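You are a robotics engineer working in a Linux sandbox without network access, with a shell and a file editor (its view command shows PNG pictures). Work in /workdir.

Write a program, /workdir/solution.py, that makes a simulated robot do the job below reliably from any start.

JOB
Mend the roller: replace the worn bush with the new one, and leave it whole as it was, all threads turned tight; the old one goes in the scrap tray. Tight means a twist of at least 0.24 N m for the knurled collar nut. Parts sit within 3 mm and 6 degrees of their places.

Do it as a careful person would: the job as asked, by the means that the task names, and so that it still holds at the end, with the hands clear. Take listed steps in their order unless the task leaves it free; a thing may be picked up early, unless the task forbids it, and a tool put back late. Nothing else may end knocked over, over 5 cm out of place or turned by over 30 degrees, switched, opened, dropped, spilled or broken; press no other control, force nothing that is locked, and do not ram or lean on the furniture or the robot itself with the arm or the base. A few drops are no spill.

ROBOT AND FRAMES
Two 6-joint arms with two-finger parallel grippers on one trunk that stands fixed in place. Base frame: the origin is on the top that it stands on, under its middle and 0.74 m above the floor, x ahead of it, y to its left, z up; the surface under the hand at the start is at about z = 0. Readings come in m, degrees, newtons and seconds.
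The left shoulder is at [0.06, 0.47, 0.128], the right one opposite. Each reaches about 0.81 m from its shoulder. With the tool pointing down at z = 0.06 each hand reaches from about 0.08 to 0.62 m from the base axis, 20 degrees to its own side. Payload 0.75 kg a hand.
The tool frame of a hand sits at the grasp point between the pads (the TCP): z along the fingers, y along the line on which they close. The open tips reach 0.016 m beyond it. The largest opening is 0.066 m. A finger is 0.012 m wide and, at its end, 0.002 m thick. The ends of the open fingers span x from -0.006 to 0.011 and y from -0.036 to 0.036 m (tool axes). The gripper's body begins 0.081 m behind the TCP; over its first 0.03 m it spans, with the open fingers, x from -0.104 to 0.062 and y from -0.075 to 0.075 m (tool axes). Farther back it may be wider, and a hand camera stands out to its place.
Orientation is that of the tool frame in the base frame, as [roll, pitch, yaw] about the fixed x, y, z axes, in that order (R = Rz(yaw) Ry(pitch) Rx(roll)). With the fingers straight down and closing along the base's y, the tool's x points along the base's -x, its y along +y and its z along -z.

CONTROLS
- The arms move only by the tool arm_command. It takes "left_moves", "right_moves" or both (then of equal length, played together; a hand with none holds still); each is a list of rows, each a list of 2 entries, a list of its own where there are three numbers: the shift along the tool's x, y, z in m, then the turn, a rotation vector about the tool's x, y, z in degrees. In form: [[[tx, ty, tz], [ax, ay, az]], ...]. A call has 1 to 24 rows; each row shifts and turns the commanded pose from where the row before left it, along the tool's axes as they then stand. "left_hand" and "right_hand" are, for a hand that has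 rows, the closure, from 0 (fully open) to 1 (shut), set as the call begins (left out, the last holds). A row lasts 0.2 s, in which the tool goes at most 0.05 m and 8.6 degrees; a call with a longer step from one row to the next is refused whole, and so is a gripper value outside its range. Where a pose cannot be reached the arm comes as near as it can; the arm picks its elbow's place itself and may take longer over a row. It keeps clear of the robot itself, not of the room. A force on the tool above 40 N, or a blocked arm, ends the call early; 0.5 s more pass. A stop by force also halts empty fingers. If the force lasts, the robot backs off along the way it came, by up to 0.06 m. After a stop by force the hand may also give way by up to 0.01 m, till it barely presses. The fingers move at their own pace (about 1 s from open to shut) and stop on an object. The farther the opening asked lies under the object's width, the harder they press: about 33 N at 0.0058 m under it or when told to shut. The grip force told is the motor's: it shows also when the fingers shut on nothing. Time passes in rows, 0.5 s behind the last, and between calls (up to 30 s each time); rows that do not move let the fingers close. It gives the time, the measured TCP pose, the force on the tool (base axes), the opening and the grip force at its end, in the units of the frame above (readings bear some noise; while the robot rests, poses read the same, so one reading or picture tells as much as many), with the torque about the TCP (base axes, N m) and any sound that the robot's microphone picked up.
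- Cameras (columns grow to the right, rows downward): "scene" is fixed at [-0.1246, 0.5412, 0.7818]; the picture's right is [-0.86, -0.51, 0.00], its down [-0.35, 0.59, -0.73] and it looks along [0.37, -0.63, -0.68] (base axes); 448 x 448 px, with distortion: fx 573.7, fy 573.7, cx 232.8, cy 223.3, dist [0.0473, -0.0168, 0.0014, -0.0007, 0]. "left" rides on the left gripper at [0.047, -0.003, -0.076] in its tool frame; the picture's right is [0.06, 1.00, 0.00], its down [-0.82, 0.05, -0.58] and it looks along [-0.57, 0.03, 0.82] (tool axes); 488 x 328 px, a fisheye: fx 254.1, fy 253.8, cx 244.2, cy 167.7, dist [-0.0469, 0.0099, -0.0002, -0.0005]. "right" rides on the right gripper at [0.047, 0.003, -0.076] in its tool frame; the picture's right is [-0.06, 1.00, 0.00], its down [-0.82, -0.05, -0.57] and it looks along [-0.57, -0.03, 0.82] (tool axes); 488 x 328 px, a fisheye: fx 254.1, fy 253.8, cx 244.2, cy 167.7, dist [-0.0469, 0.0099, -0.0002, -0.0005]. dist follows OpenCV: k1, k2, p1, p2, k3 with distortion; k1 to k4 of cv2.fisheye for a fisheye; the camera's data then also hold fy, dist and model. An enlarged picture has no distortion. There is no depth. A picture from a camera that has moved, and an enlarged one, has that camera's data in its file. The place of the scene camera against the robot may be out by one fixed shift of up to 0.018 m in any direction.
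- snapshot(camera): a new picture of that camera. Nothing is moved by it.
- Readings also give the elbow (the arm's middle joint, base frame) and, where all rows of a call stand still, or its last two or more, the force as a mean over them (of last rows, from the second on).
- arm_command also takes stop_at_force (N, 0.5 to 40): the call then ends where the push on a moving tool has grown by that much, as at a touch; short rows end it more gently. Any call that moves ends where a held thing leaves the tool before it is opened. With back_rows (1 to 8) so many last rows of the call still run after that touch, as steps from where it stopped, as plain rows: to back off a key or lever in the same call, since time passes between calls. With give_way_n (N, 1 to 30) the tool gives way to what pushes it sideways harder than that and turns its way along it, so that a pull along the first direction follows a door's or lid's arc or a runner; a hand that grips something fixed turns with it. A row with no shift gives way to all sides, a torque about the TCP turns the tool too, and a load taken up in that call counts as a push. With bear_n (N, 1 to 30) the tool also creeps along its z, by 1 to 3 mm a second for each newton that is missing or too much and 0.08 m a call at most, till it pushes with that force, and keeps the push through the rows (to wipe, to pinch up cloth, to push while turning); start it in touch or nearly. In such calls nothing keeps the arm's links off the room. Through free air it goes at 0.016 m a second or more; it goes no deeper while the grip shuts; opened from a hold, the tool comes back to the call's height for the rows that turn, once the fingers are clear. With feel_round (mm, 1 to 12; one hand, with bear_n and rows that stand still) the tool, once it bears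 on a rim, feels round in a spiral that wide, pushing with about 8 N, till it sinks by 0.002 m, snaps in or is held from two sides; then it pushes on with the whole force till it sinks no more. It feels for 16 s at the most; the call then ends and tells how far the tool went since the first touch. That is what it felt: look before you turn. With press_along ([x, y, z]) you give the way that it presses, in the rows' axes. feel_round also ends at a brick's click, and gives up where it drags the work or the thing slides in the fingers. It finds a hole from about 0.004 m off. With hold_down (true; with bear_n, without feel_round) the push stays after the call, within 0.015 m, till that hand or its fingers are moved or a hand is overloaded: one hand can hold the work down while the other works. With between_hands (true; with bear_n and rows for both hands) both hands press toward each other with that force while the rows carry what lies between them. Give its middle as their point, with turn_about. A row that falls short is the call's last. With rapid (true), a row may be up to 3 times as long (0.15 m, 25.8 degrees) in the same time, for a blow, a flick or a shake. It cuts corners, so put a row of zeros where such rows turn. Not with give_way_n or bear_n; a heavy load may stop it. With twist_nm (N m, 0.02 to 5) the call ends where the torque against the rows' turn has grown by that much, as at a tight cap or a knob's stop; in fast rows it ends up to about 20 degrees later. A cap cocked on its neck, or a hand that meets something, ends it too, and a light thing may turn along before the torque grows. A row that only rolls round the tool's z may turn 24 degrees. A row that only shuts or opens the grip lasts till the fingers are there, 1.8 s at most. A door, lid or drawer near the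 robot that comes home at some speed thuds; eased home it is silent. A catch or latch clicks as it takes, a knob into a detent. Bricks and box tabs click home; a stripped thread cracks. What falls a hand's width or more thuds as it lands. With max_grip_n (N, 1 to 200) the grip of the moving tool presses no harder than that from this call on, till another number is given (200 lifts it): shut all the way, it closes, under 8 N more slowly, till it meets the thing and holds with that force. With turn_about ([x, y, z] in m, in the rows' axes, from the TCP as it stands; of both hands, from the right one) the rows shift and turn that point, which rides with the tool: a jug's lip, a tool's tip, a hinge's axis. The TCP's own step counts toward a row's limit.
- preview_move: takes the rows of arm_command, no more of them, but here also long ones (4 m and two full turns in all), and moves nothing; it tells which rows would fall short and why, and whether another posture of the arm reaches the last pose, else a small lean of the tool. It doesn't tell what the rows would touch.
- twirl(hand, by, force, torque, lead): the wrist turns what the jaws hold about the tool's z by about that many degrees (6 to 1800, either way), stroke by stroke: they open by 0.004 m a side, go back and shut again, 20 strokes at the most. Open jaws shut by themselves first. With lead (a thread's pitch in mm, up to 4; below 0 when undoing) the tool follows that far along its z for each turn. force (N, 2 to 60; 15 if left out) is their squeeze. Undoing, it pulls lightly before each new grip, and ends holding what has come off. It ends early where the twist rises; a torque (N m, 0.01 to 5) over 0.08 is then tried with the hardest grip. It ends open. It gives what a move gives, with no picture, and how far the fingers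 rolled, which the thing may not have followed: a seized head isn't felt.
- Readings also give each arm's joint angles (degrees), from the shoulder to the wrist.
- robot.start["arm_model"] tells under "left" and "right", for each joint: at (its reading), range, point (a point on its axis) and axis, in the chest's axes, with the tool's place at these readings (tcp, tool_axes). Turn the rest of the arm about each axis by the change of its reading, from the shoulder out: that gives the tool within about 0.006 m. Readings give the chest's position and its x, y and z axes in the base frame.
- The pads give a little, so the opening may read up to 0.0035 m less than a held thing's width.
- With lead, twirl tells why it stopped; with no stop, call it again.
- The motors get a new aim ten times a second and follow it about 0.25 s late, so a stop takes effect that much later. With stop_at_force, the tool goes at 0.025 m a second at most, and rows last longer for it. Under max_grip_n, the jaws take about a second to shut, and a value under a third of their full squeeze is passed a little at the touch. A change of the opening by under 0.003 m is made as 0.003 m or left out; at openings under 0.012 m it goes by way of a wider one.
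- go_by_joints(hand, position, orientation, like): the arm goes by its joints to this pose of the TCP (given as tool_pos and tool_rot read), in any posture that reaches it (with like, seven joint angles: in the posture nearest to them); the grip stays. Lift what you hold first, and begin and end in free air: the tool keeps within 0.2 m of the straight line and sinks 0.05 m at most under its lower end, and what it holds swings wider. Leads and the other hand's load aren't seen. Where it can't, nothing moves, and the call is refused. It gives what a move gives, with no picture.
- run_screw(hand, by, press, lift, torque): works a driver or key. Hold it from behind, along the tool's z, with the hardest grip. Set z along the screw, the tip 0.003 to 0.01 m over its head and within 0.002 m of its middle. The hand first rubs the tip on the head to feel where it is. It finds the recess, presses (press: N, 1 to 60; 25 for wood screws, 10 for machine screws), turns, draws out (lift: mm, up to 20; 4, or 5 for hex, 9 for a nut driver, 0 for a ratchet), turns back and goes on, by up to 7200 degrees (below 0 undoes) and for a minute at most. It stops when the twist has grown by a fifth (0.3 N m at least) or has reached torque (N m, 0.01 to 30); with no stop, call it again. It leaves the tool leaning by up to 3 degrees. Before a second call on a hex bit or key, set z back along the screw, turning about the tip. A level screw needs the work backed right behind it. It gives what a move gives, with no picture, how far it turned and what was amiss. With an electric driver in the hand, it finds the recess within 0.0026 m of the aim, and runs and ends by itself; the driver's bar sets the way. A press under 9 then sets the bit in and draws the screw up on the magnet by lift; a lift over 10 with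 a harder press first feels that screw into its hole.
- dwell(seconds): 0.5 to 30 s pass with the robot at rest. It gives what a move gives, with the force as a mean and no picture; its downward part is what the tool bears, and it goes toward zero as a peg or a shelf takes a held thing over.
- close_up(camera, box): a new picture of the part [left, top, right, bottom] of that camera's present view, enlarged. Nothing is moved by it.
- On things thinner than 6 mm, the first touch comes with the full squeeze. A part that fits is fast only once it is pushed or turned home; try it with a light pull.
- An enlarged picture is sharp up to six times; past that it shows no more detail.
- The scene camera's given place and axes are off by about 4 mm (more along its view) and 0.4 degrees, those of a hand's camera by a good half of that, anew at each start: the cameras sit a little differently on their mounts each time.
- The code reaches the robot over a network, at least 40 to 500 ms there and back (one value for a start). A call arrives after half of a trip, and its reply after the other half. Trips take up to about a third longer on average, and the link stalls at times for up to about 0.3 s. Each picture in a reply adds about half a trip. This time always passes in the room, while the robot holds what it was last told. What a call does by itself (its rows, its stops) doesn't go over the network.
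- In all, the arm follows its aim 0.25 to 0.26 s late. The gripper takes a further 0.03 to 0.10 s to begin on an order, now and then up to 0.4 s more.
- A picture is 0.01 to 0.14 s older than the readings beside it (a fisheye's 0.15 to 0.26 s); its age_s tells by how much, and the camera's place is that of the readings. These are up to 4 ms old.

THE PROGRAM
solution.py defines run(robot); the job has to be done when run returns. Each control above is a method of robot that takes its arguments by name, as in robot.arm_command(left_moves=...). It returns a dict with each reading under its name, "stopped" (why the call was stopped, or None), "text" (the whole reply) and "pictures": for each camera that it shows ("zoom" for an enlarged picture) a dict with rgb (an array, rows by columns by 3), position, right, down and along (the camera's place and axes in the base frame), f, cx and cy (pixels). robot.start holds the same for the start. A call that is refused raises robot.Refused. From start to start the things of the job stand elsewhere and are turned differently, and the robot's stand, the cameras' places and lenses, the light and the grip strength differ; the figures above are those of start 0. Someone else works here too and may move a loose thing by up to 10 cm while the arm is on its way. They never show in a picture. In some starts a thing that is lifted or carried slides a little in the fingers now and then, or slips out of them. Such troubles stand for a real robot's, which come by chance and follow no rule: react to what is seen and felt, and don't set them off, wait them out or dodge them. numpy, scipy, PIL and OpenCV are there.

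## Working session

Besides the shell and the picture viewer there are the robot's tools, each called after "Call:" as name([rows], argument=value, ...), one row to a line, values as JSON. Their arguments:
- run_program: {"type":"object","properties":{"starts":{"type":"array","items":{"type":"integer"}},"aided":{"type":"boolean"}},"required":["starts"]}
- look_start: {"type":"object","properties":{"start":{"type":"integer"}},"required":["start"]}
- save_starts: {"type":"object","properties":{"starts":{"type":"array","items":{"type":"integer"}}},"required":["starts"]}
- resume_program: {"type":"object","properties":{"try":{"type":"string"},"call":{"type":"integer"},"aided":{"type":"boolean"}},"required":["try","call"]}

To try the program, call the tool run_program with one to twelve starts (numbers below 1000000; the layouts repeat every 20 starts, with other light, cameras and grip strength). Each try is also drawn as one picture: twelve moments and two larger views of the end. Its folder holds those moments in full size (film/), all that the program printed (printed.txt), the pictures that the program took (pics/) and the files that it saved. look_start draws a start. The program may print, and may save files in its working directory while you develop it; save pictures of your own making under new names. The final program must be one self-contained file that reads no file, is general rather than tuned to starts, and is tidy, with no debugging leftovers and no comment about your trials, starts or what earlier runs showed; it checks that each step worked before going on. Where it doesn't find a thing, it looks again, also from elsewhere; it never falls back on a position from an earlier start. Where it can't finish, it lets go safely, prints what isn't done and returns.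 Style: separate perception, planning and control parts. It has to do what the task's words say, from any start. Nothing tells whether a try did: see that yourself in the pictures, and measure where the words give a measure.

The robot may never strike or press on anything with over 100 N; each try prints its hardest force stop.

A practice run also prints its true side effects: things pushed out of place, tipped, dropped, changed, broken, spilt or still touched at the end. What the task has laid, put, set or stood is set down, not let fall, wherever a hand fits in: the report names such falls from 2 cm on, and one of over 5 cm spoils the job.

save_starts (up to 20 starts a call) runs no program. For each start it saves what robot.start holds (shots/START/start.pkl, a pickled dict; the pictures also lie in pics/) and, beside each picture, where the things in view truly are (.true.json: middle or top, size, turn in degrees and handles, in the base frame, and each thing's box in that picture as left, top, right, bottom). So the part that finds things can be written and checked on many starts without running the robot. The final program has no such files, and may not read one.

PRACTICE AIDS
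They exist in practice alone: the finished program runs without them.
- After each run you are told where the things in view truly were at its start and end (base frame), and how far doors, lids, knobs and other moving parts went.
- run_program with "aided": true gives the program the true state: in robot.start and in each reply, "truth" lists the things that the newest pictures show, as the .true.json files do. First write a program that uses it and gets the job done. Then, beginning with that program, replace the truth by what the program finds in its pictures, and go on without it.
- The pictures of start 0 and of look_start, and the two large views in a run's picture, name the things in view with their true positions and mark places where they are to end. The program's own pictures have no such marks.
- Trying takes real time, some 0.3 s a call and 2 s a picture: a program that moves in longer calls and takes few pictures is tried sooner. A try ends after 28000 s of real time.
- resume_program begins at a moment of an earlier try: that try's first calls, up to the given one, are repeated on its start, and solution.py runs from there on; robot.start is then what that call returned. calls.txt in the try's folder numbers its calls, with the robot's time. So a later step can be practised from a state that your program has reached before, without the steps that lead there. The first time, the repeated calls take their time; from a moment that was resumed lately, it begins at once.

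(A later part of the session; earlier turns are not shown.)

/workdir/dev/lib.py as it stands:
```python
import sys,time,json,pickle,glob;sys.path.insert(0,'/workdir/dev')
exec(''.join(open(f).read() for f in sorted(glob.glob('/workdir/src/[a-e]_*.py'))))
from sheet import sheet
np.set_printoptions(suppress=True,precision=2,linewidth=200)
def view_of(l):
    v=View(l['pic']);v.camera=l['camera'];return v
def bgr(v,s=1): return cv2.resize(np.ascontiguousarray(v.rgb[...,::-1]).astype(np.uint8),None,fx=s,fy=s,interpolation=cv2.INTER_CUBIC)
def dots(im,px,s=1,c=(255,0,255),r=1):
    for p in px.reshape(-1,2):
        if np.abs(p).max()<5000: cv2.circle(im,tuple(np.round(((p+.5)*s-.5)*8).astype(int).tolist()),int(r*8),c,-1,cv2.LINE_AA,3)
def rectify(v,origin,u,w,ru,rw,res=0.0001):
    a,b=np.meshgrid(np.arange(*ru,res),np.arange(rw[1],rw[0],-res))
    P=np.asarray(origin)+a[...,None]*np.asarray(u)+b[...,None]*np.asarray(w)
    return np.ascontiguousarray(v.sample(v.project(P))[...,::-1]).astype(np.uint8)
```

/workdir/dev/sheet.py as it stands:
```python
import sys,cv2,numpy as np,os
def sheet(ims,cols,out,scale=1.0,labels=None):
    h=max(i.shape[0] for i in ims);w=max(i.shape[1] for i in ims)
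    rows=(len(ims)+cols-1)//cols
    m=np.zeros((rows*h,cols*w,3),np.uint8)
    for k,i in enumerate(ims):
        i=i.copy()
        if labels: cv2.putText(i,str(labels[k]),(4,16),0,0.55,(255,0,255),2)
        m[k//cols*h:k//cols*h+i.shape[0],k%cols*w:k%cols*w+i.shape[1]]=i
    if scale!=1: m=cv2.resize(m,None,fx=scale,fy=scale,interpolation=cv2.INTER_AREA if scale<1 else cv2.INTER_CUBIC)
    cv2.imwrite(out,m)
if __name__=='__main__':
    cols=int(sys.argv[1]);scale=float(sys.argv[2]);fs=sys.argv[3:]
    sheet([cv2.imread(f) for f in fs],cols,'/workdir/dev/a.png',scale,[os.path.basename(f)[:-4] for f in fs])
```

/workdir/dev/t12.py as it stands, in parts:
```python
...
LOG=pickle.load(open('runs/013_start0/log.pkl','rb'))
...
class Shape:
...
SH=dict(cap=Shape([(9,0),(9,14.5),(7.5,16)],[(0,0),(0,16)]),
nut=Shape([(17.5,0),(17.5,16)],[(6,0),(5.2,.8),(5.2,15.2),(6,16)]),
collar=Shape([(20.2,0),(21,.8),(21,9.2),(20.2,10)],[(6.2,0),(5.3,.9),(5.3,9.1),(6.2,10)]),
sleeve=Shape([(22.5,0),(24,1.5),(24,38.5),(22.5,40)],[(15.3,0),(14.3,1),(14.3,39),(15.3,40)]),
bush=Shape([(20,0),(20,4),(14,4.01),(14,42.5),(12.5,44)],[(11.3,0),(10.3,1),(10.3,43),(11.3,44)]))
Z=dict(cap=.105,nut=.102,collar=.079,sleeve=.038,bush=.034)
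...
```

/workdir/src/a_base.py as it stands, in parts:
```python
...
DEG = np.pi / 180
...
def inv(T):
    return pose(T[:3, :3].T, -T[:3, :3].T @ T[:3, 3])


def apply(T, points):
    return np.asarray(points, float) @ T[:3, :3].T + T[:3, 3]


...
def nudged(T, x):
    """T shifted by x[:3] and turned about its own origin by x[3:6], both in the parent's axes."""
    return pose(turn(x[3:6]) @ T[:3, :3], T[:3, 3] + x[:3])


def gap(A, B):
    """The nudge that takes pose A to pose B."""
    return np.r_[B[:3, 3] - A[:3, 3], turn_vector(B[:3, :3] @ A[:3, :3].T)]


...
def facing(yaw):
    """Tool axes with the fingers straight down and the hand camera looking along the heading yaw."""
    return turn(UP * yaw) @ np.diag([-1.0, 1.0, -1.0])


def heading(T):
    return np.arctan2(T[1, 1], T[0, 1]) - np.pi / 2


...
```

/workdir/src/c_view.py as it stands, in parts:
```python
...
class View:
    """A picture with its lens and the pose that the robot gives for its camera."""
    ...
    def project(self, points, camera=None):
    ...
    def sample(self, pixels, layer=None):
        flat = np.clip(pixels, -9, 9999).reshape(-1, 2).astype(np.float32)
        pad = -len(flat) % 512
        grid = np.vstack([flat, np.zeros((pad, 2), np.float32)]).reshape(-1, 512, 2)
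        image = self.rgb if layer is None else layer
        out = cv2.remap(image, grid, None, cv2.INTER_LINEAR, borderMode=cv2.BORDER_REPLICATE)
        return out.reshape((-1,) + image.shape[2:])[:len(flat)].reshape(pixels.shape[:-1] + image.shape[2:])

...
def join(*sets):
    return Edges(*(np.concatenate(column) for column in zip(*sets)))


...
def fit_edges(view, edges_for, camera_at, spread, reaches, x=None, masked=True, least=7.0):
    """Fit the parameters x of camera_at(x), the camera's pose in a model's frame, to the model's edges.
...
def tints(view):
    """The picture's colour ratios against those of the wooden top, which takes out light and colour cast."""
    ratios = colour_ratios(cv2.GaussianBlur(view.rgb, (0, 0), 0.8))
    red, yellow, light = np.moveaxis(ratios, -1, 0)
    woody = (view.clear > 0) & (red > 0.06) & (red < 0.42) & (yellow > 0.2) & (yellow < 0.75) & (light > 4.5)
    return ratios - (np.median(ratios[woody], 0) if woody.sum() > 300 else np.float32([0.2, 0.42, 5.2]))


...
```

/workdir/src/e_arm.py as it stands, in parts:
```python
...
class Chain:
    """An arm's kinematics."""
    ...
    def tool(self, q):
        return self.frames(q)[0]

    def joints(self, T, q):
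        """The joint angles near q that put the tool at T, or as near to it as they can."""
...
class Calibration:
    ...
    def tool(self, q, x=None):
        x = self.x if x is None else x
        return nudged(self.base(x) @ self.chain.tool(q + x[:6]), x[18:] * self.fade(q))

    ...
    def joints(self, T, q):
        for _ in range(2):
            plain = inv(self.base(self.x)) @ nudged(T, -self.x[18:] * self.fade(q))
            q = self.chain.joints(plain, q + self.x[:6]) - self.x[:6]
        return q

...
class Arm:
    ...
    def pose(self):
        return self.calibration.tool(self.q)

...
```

View /workdir/dev/a.png

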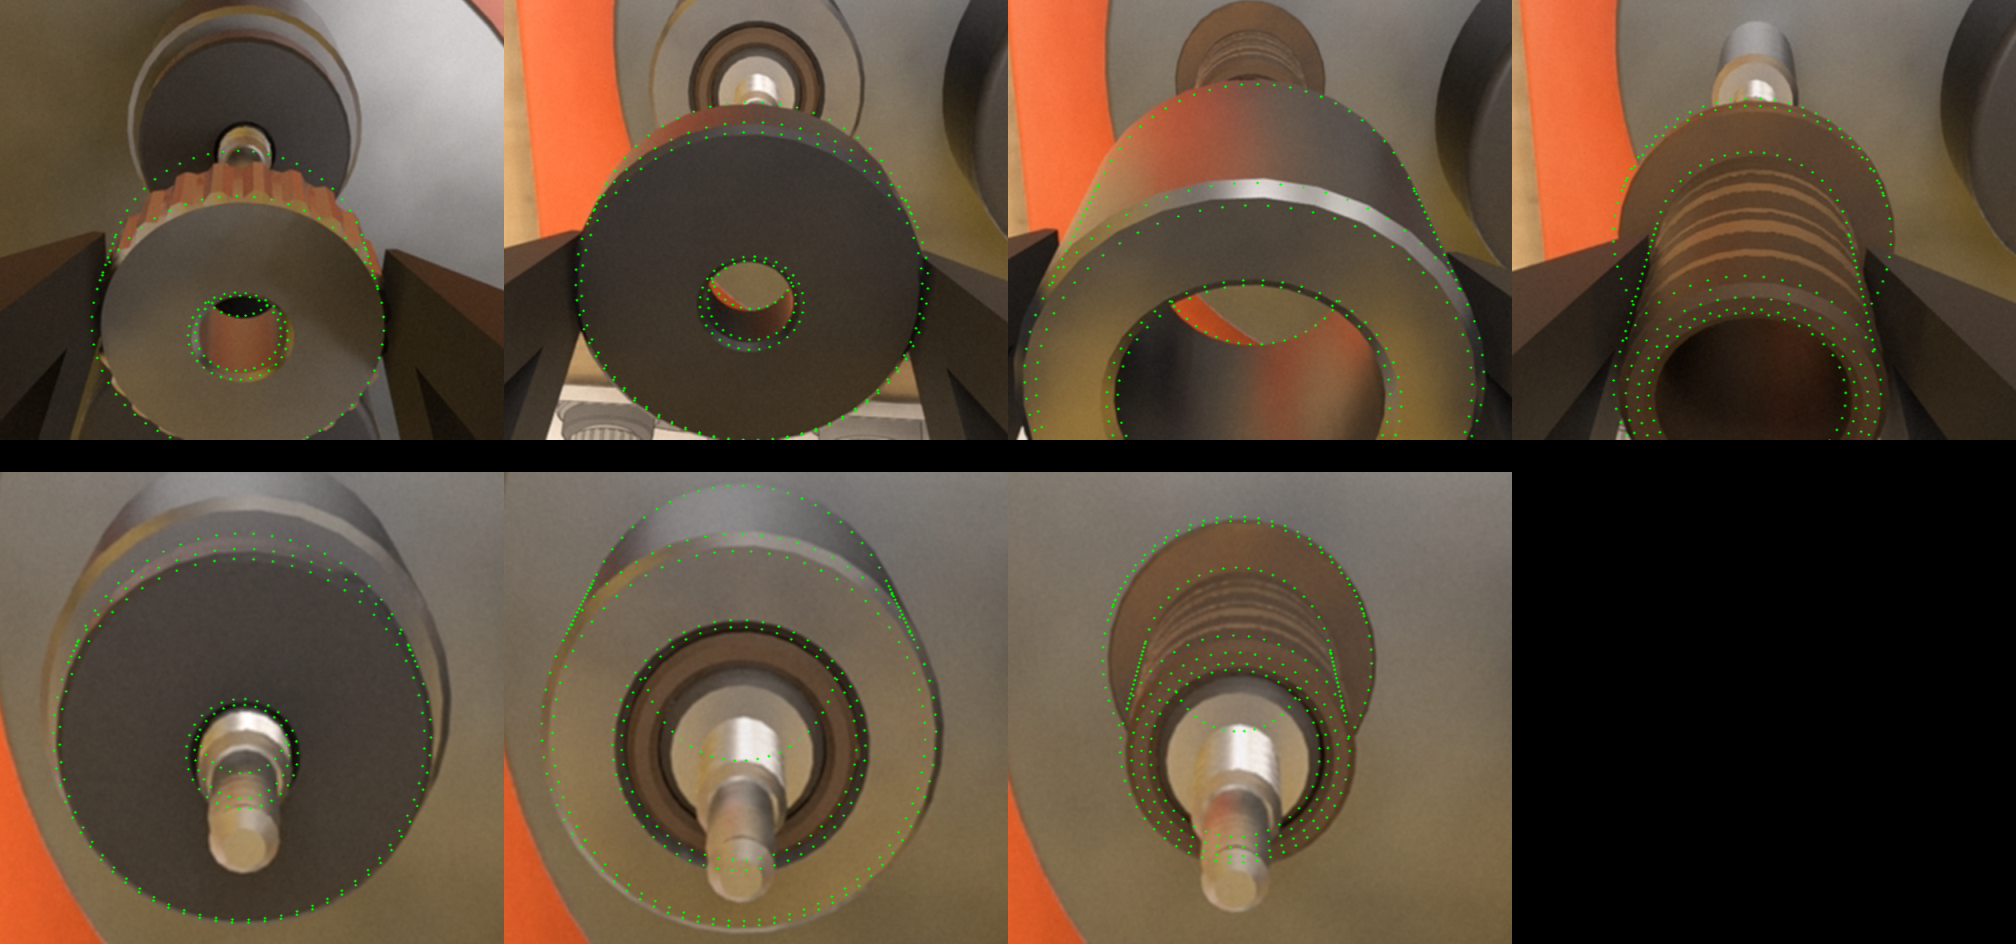

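```bash
cd /workdir && cat > dev/t13.py <<'E'
__name__='x'
exec(open('dev/t12.py').read())
def radial(v,P,z,r0,r1,angs):
    rr=np.arange(r0,r1,0.05)/1000;a=np.radians(angs)
    pts=np.stack([rr[None]*np.cos(a)[:,None],rr[None]*np.sin(a)[:,None],np.full((len(a),len(rr)),z)],-1)
    c=v.sample(v.project(apply(P,pts)));g=np.linalg.norm(c[:,4:]-c[:,:-4],axis=2);g=np.minimum(g,15).mean(0);rr=rr[2:-2]*1000
    pk=[i for i in range(3,len(g)-3) if g[i]==g[i-3:i+4].max() and g[i]>2.5]
    return [(round(rr[i],2),round(float(g[i]),1)) for i in pk]
for n,g,z in (('nut',12,14),('collar',21,23),('sleeve',30,32),('bush',39,41)):
    P=pose(p=pin+[0,0,Z[n]]);inh=inv(LOG[g]['tool'])@P;v=view_of(LOG[z]);P2=LOG[z]['tool']@inh
    sh=SH[n] if n!='nut' else Shape([(16.6,0),(16.6,16)],[(6,0),(5.2,.8),(5.2,15.2),(6,16)])
    f=fit_edges(v,sh.edges,lambda x:inv(nudged(P2,x))@v.camera,[.001,.001,.0005]+[.3*DEG]*3,(8,5,3,2));P2=nudged(P2,f.x);print(n,f.x[:3]*1000,f.x[3:]/DEG,f.share,inh[:3,3]*1000)
    h=np.degrees(heading(LOG[z]['tool']))
    for angs in (np.arange(140,220,4),np.arange(60,110,4),np.arange(-110,-60,4),np.arange(-40,40,4)): print('   ',angs[0],radial(v,P2,sh.height,3,26,angs+h))
st=pickle.load(open('shots/0/start.pkl','rb'));ch=Chain(st,'left')
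for z in (0.017,0.034,0.08,0.12,0.16,0.2,0.26,0.33):
    q=ch.at;o=[]
    for r in np.arange(0.3,0.66,0.005):
        T=pose(facing(0),[0.06+r*.6,0.47-r*.8,z]);q=ch.joints(T,q)
        if np.abs(gap(ch.tool(q),T)).max()>1e-4 or (q<ch.limits[:,0]).any() or (q>ch.limits[:,1]).any(): break
        o.append((r,q/DEG))
    print(z,round(o[-1][0],3),o[-1][1],round(o[-5][0],3),o[-5][1])
E
python3 dev/t13.py; python3 dev/sheet.py 3 1.25 runs/013_start0/pics/331_scene.png shots/12/pics/000_scene.png shots/8/pics/000_scene.png
```

```text
nut [-0.53 -0.7   1.75] [ 0.35 -0.02 -0.  ] 0.64 [-0.07 -0.47 21.81]
    140 [(np.float64(4.55), 3.5), (np.float64(5.5), 15.0), (np.float64(5.55), 15.0), (np.float64(5.6), 15.0), (np.float64(5.65), 15.0), (np.float64(5.7), 15.0), (np.float64(6.05), 11.9), (np.float64(7.9), 2.7), (np.float64(8.45), 2.5), (np.float64(16.5), 15.0), (np.float64(16.55), 15.0), (np.float64(16.6), 15.0), (np.float64(16.65), 15.0), (np.float64(16.7), 15.0), (np.float64(16.75), 15.0), (np.float64(17.35), 6.2), (np.float64(17.9), 6.7), (np.float64(18.65), 5.1), (np.float64(19.15), 6.3), (np.float64(20.15), 7.5), (np.float64(20.45), 7.3), (np.float64(21.0), 6.3), (np.float64(21.65), 3.9), (np.float64(22.15), 4.4), (np.float64(22.5), 4.8), (np.float64(23.4), 5.2), (np.float64(23.6), 5.3), (np.float64(24.15), 4.7), (np.float64(24.8), 4.3), (np.float64(25.55), 2.9)]
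    60 [(np.float64(4.15), 8.2), (np.float64(4.7), 4.9), (np.float64(5.05), 10.7), (np.float64(5.25), 10.7), (np.float64(6.05), 13.2), (np.float64(7.85), 2.5), (np.float64(10.5), 2.8), (np.float64(15.9), 2.6), (np.float64(16.55), 15.0), (np.float64(16.6), 15.0), (np.float64(17.25), 8.6), (np.float64(18.0), 4.7), (np.float64(18.35), 5.0), (np.float64(19.3), 3.5), (np.float64(19.6), 4.3), (np.float64(19.9), 3.1), (np.float64(20.55), 3.2), (np.float64(21.95), 4.4), (np.float64(23.0), 4.4), (np.float64(23.5), 3.7), (np.float64(24.2), 3.4), (np.float64(24.4), 3.5), (np.float64(25.2), 2.5), (np.float64(25.5), 3.0)]
    -110 [(np.float64(4.0), 7.3), (np.float64(5.25), 14.4), (np.float64(6.0), 14.1), (np.float64(11.45), 2.5), (np.float64(16.5), 15.0), (np.float64(16.55), 15.0), (np.float64(16.6), 15.0), (np.float64(17.15), 9.8), (np.float64(17.7), 5.1), (np.float64(18.0), 5.0), (np.float64(18.9), 4.3), (np.float64(19.65), 3.5), (np.float64(19.95), 3.3), (np.float64(20.2), 2.6), (np.float64(21.05), 5.0), (np.float64(21.4), 3.2), (np.float64(21.75), 3.0), (np.float64(22.15), 3.9), (np.float64(23.05), 4.3), (np.float64(23.6), 2.6), (np.float64(24.3), 3.0), (np.float64(24.75), 2.6), (np.float64(25.55), 4.0)]
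    -40 [(np.float64(4.7), 12.4), (np.float64(5.35), 4.5), (np.float64(6.0), 11.7), (np.float64(16.5), 5.6), (np.float64(16.75), 5.3)]
collar [ 0.27 -0.38  0.06] [ 0.02 -0.04 -0.  ] 0.579185520361991 [ 3.68  0.55 17.3 ]
    140 [(np.float64(4.85), 2.5), (np.float64(5.6), 15.0), (np.float64(5.65), 15.0), (np.float64(5.7), 15.0), (np.float64(5.75), 15.0), (np.float64(5.8), 15.0), (np.float64(5.85), 15.0), (np.float64(6.2), 11.6), (np.float64(8.85), 2.5), (np.float64(12.8), 2.7), (np.float64(15.85), 2.6), (np.float64(20.2), 13.8), (np.float64(21.2), 10.5), (np.float64(22.1), 3.9), (np.float64(22.5), 5.2), (np.float64(23.1), 9.8), (np.float64(24.2), 5.6), (np.float64(24.8), 4.2), (np.float64(25.4), 3.7)]
    60 [(np.float64(3.5), 5.0), (np.float64(5.3), 14.9), (np.float64(6.15), 13.4), (np.float64(15.35), 2.6), (np.float64(20.1), 13.7), (np.float64(20.85), 10.1), (np.float64(21.7), 5.5), (np.float64(22.7), 2.9), (np.float64(23.3), 4.6), (np.float64(23.85), 2.8), (np.float64(24.3), 3.0), (np.float64(24.9), 5.4), (np.float64(25.55), 3.0)]
    -110 [(np.float64(3.6), 5.8), (np.float64(4.05), 5.1), (np.float64(4.65), 5.5), (np.float64(5.05), 7.1), (np.float64(5.45), 5.9), (np.float64(6.15), 13.7), (np.float64(12.4), 2.5), (np.float64(17.55), 2.6), (np.float64(18.35), 2.5), (np.float64(18.85), 2.8), (np.float64(20.3), 14.2), (np.float64(20.8), 9.6), (np.float64(21.4), 6.2), (np.float64(21.75), 5.9), (np.float64(22.8), 5.4), (np.float64(24.0), 4.7), (np.float64(24.3), 4.4), (np.float64(25.6), 6.2)]
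    -40 [(np.float64(4.9), 13.5), (np.float64(6.2), 12.2), (np.float64(19.9), 11.5), (np.float64(21.2), 4.9), (np.float64(22.0), 3.8), (np.float64(22.45), 3.1), (np.float64(22.9), 3.3), (np.float64(23.3), 3.0), (np.float64(24.65), 4.1), (np.float64(25.25), 4.2)]
sleeve [-0.91 -0.56  1.88] [-0.08  0.02  0.  ] 0.5476190476190477 [-0.14  0.68 30.09]
    140 [(np.float64(4.8), 2.6), (np.float64(7.6), 2.6), (np.float64(8.55), 6.4), (np.float64(9.35), 5.3), (np.float64(9.65), 4.7), (np.float64(10.05), 4.2), (np.float64(10.25), 4.2), (np.float64(10.55), 3.7), (np.float64(11.0), 4.2), (np.float64(11.9), 3.1), (np.float64(12.15), 3.5), (np.float64(12.55), 3.4), (np.float64(12.85), 3.4), (np.float64(13.2), 3.7), (np.float64(13.45), 3.1), (np.float64(14.6), 14.4), (np.float64(15.3), 15.0), (np.float64(15.35), 15.0), (np.float64(16.1), 2.6), (np.float64(18.95), 2.7), (np.float64(19.95), 2.6), (np.float64(22.15), 2.7), (np.float64(22.8), 15.0), (np.float64(22.85), 15.0), (np.float64(22.9), 15.0), (np.float64(22.95), 15.0), (np.float64(23.75), 2.5), (np.float64(24.4), 14.6), (np.float64(25.35), 3.1)]
    60 [(np.float64(4.9), 2.8), (np.float64(5.15), 2.8), (np.float64(5.4), 3.5), (np.float64(5.65), 2.7), (np.float64(5.85), 3.1), (np.float64(6.3), 2.8), (np.float64(6.55), 2.7), (np.float64(7.25), 2.7), (np.float64(7.7), 2.7), (np.float64(8.05), 2.6), (np.float64(8.45), 3.3), (np.float64(8.7), 3.2), (np.float64(9.1), 4.0), (np.float64(9.65), 4.9), (np.float64(10.1), 5.0), (np.float64(10.6), 4.9), (np.float64(11.15), 4.2), (np.float64(11.8), 3.8), (np.float64(12.1), 3.0), (np.float64(12.35), 3.0), (np.float64(12.8), 2.8), (np.float64(13.7), 10.6), (np.float64(14.4), 3.8), (np.float64(15.05), 6.7), (np.float64(15.65), 3.8), (np.float64(16.15), 4.0), (np.float64(16.55), 3.0), (np.float64(16.8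), 3.5), (np.float64(17.55), 3.2), (np.float64(17.95), 2.6), (np.float64(18.5), 3.4), (np.float64(18.8), 3.0), (np.float64(19.35), 3.5), (np.float64(19.85), 3.2), (np.float64(20.05), 3.1), (np.float64(20.3), 3.2), (np.float64(20.9), 3.4), (np.float64(21.2), 3.1), (np.float64(21.55), 2.5), (np.float64(21.75), 2.5), (np.float64(22.7), 9.4), (np.float64(23.15), 4.3), (np.float64(23.65), 7.7), (np.float64(24.15), 4.1), (np.float64(24.45), 4.2), (np.float64(24.95), 4.6), (np.float64(25.4), 4.2)]
    -110 [(np.float64(3.45), 2.7), (np.float64(3.95), 3.4), (np.float64(4.5), 2.8), (np.float64(4.75), 3.3), (np.float64(5.2), 2.7), (np.float64(5.7), 3.5), (np.float64(6.45), 3.4), (np.float64(6.75), 3.6), (np.float64(7.2), 2.7), (np.float64(7.4), 2.7), (np.float64(7.8), 2.9), (np.float64(8.8), 3.1), (np.float64(9.55), 2.9), (np.float64(9.85), 2.7), (np.float64(10.35), 2.5), (np.float64(12.0), 2.7), (np.float64(12.7), 2.8), (np.float64(13.65), 11.6), (np.float64(15.05), 11.6), (np.float64(16.1), 3.8), (np.float64(16.6), 3.4), (np.float64(16.85), 3.1), (np.float64(17.05), 3.0), (np.float64(17.8), 3.0), (np.float64(18.65), 2.7), (np.float64(18.9), 2.9), (np.float64(19.6), 3.0), (np.float64(19.95), 3.2), (np.float64(20.15), 3.5), (np.float64(20.55), 2.7), (np.float64(20.85), 3.6), (np.float64(21.3), 3.3), (np.float64(21.75), 2.8), (np.float64(22.8), 11.5), (np.float64(23.45), 7.5), (np.float64(23.75), 10.0), (np.float64(24.4), 6.8), (np.float64(24.9), 6.3), (np.float64(25.5), 6.4)]
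    -40 []
bush [0.19 0.68 0.6 ] [-0.03  0.01  0.  ] 0.43829787234042555 [ 0.81 -0.38 34.05]
    140 [(np.float64(5.65), 2.7), (np.float64(9.1), 2.7), (np.float64(10.8), 11.3), (np.float64(11.3), 14.3), (np.float64(13.0), 13.6), (np.float64(14.5), 11.5), (np.float64(15.85), 3.2), (np.float64(16.5), 6.9), (np.float64(17.05), 11.2), (np.float64(17.8), 8.8), (np.float64(18.55), 4.9), (np.float64(18.8), 6.3), (np.float64(19.05), 6.0), (np.float64(19.4), 9.4), (np.float64(19.6), 9.1), (np.float64(20.25), 10.2), (np.float64(20.7), 10.0), (np.float64(21.2), 9.0), (np.float64(21.75), 7.8), (np.float64(22.25), 7.2), (np.float64(22.6), 5.5), (np.float64(23.05), 6.7), (np.float64(23.85), 6.9), (np.float64(24.4), 5.7), (np.float64(24.6), 6.3), (np.float64(25.55), 4.2)]
    60 [(np.float64(3.65), 2.5), (np.float64(4.35), 2.8), (np.float64(9.15), 2.7), (np.float64(9.5), 3.2), (np.float64(10.0), 11.6), (np.float64(10.75), 3.6), (np.float64(11.25), 7.5), (np.float64(12.55), 3.2), (np.float64(13.1), 11.7), (np.float64(13.7), 8.2), (np.float64(14.0), 8.0), (np.float64(14.8), 5.9), (np.float64(15.35), 6.5), (np.float64(15.55), 6.7), (np.float64(15.95), 6.6), (np.float64(16.45), 4.8), (np.float64(16.75), 5.9), (np.float64(17.4), 4.7), (np.float64(17.8), 4.1), (np.float64(18.1), 4.4), (np.float64(18.65), 3.4), (np.float64(19.3), 4.7), (np.float64(20.1), 3.2), (np.float64(20.5), 4.7), (np.float64(21.2), 4.2), (np.float64(21.75), 3.2), (np.float64(21.95), 3.1), (np.float64(22.25), 3.1), (np.float64(22.5), 3.6), (np.float64(23.65), 4.3), (np.float64(24.8), 4.6), (np.float64(25.55), 2.5)]
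    -110 [(np.float64(3.55), 2.6), (np.float64(5.4), 2.5), (np.float64(5.8), 2.5), (np.float64(6.4), 2.8), (np.float64(9.15), 2.6), (np.float64(10.1), 11.3), (np.float64(10.9), 2.7), (np.float64(11.3), 5.6), (np.float64(11.65), 2.6), (np.float64(12.45), 2.7), (np.float64(13.05), 12.6), (np.float64(13.9), 11.4), (np.float64(14.85), 6.1), (np.float64(15.3), 9.1), (np.float64(15.7), 7.3), (np.float64(16.0), 6.8), (np.float64(16.35), 5.5), (np.float64(16.65), 5.4), (np.float64(17.15), 3.9), (np.float64(17.85), 4.0), (np.float64(18.25), 3.8), (np.float64(18.5), 4.2), (np.float64(19.2), 3.4), (np.float64(19.65), 4.0), (np.float64(20.85), 3.6), (np.float64(22.15), 3.0), (np.float64(22.4), 3.4), (np.float64(23.0), 4.4), (np.float64(23.7), 4.3), (np.float64(24.45), 3.4), (np.float64(24.7), 4.0), (np.float64(25.0), 3.3)]
    -40 [(np.float64(22.65), 2.7)]
0.017 0.595 [53.13 63.57 24.81  0.04 91.64 53.08] 0.575 [53.13 53.97 43.61  0.04 82.43 53.08]
0.034 0.595 [53.13 64.7  19.32  0.04 96.   53.09] 0.575 [53.13 53.31 41.63  0.04 85.08 53.08]
0.08 0.585 [ 53.13  60.28  19.23   0.04 100.51  53.09] 0.565 [53.13 48.83 41.36  0.04 89.83 53.08]
0.12 0.57 [ 53.13  53.3   25.13   0.04 101.58  53.09] 0.55 [53.13 43.75 43.17  0.04 93.1  53.09]
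0.16 0.555 [ 53.13  49.27  25.06   0.04 105.69  53.09] 0.535 [53.13 39.74 42.78  0.04 97.5  53.09]
0.2 0.54 [ 53.13  48.31  18.82   0.04 112.89  53.1 ] 0.52 [ 53.13  36.89  40.1    0.04 103.02  53.09]
0.26 0.505 [ 53.13  41.3   19.66   0.04 119.06  53.1 ] 0.485 [ 53.13  30.44  39.43   0.04 110.14  53.1 ]
0.33 0.445 [ 53.13  28.48  27.83   0.04 123.7   53.11] 0.425 [ 53.13  20.4   41.52   0.04 118.1   53.1 ]
```

View /workdir/dev/a.png

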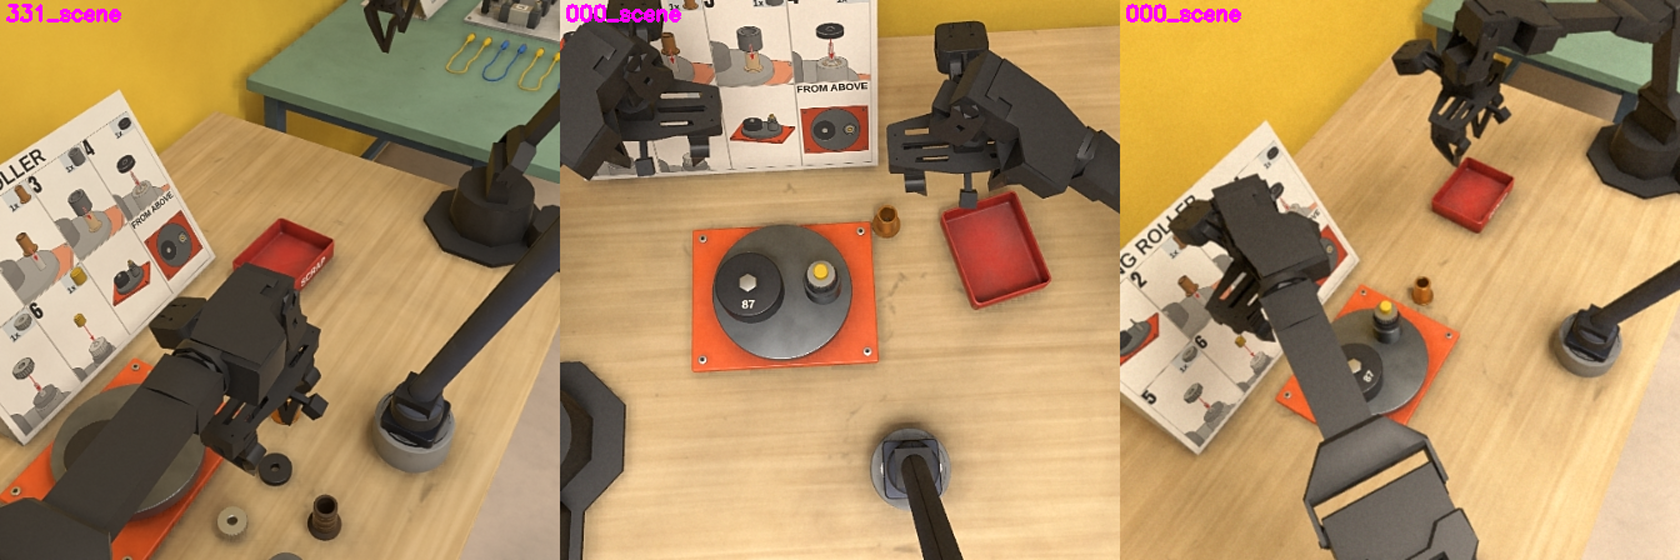

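```bash
cd /workdir && cat > dev/t14.py <<'E'
__name__='x'
exec(open('dev/t12.py').read())
def radial(v,P,z,r0,r1,angs):
    rr=np.arange(r0,r1,0.05)/1000;a=np.radians(angs)
    pts=np.stack([rr[None]*np.cos(a)[:,None],rr[None]*np.sin(a)[:,None],np.full((len(a),len(rr)),z)],-1)
    c=v.sample(v.project(apply(P,pts)));g=np.linalg.norm(c[:,4:]-c[:,:-4],axis=2).mean(0);rr=rr[2:-2]*1000
    return ' '.join('%.2f(%d)'%(rr[i],g[i]) for i in range(3,len(g)-3) if g[i]==g[i-3:i+4].max() and g[i]>5)
v=view_of(LOG[28]);P=pose(p=pin+[0,0,.038])
for a in (90,-90,180,0): print('sleeve',a,radial(v,P,.04,12,26,np.arange(a-12,a+12,2)))
P=pose(p=pin+[0,0,.105])
for i in (4,5):
  for a in (90,-90,180,0): print('cap',a,radial(view_of(LOG[i]),P,.016,3,12,np.arange(a-12,a+12,2)))
ims=[bgr(view_of(LOG[i])[0] if 0 else view_of(LOG[i]),4)[y:y+400,780:1180] for i,y in ((4,330),(7,380),(8,330))]
v=view_of(LOG[51]);ims.append(bgr(v,1))
sheet(ims,4,'dev/a.png')
# colour statistics
for k in range(20):
    st=pickle.load(open(f'shots/{k}/start.pkl','rb'));v=View(st['pictures']['scene']);t=tints(v)
    th=json.load(open(f'shots/{k}/pics/000_scene.true.json'))['things'];o=[]
    for n in ('new bush','scrap tray','grease nipple cap','roller leaflet'):
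        b=[x['box'] for x in th if x['name']==n and 'box' in x]
        if not b: o.append('-');continue
        l,tp,r,bt=b[0];w,h=r-l,bt-tp;c=t[tp+h//3:bt-h//3+1,l+w//3:r-w//3+1].reshape(-1,3)
        o.append(str(np.median(c,0) if n!='roller leaflet' else np.median(c[c[:,2]>np.percentile(c[:,2],70)],0)))
    if k%2==0: print(k,*o)
E
python3 dev/t14.py
```

```text
sleeve 90 13.45(13) 14.25(12) 14.65(12) 15.85(44) 23.80(37) 24.65(35)
sleeve -90 12.65(14) 13.50(16) 13.95(10) 15.05(39) 22.90(12) 24.00(5)
sleeve 180 14.00(40) 14.45(9) 15.20(47) 23.05(31) 24.50(14)
sleeve 0 13.90(6) 18.95(9) 19.20(9) 19.65(13) 23.55(23) 24.20(25)
cap 90 7.15(13) 8.80(8)
cap -90 7.05(12) 8.85(10)
cap 180 6.55(8) 9.60(13)
cap 0 8.40(21)
cap 90 7.20(16) 9.00(9)
cap -90 6.75(17) 8.65(9)
cap 180 6.60(16) 9.60(10)
cap 0 7.35(14) 8.40(18)
0 [ 0.33  0.69 -0.38] [ 0.86 -0.09 -0.58] [0.03 0.99 0.15] [-0.12 -0.26  0.18]
2 [ 0.36  0.78 -0.5 ] - [ 0.07  0.94 -0.27] [-0.12 -0.25  0.16]
4 [ 0.28  0.47 -0.43] [ 0.77 -0.17 -0.45] [0.03 0.73 0.18] [-0.13 -0.26  0.26]
6 [ 0.29  0.56 -0.36] [ 0.77 -0.14 -0.51] [0.03 0.83 0.15] [-0.12 -0.27  0.22]
8 [ 0.35  0.69 -0.43] [ 0.81 -0.13 -0.51] [-0.01  0.72  0.1 ] [-0.1  -0.22 -0.04]
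10 [ 0.34  0.76 -0.43] [ 0.88 -0.1  -0.57] [ 0.09  1.18 -0.23] [-0.1  -0.22 -0.02]
12 [ 0.32  0.52 -0.63] [ 0.79 -0.13 -0.49] [0.03 0.82 0.11] [-0.09 -0.21  0.07]
14 [ 0.36  0.77 -0.43] [ 0.85 -0.13 -0.49] [0.05 1.   0.1 ] [-0.12 -0.25  0.23]
16 [ 0.3   0.53 -0.58] [ 0.73 -0.17 -0.41] [0.04 0.79 0.09] [-0.11 -0.23  0.16]
18 [ 0.25  0.44 -0.44] [ 0.78 -0.12 -0.53] [0.01 0.79 0.1 ] [-0.14 -0.26  0.18]
```

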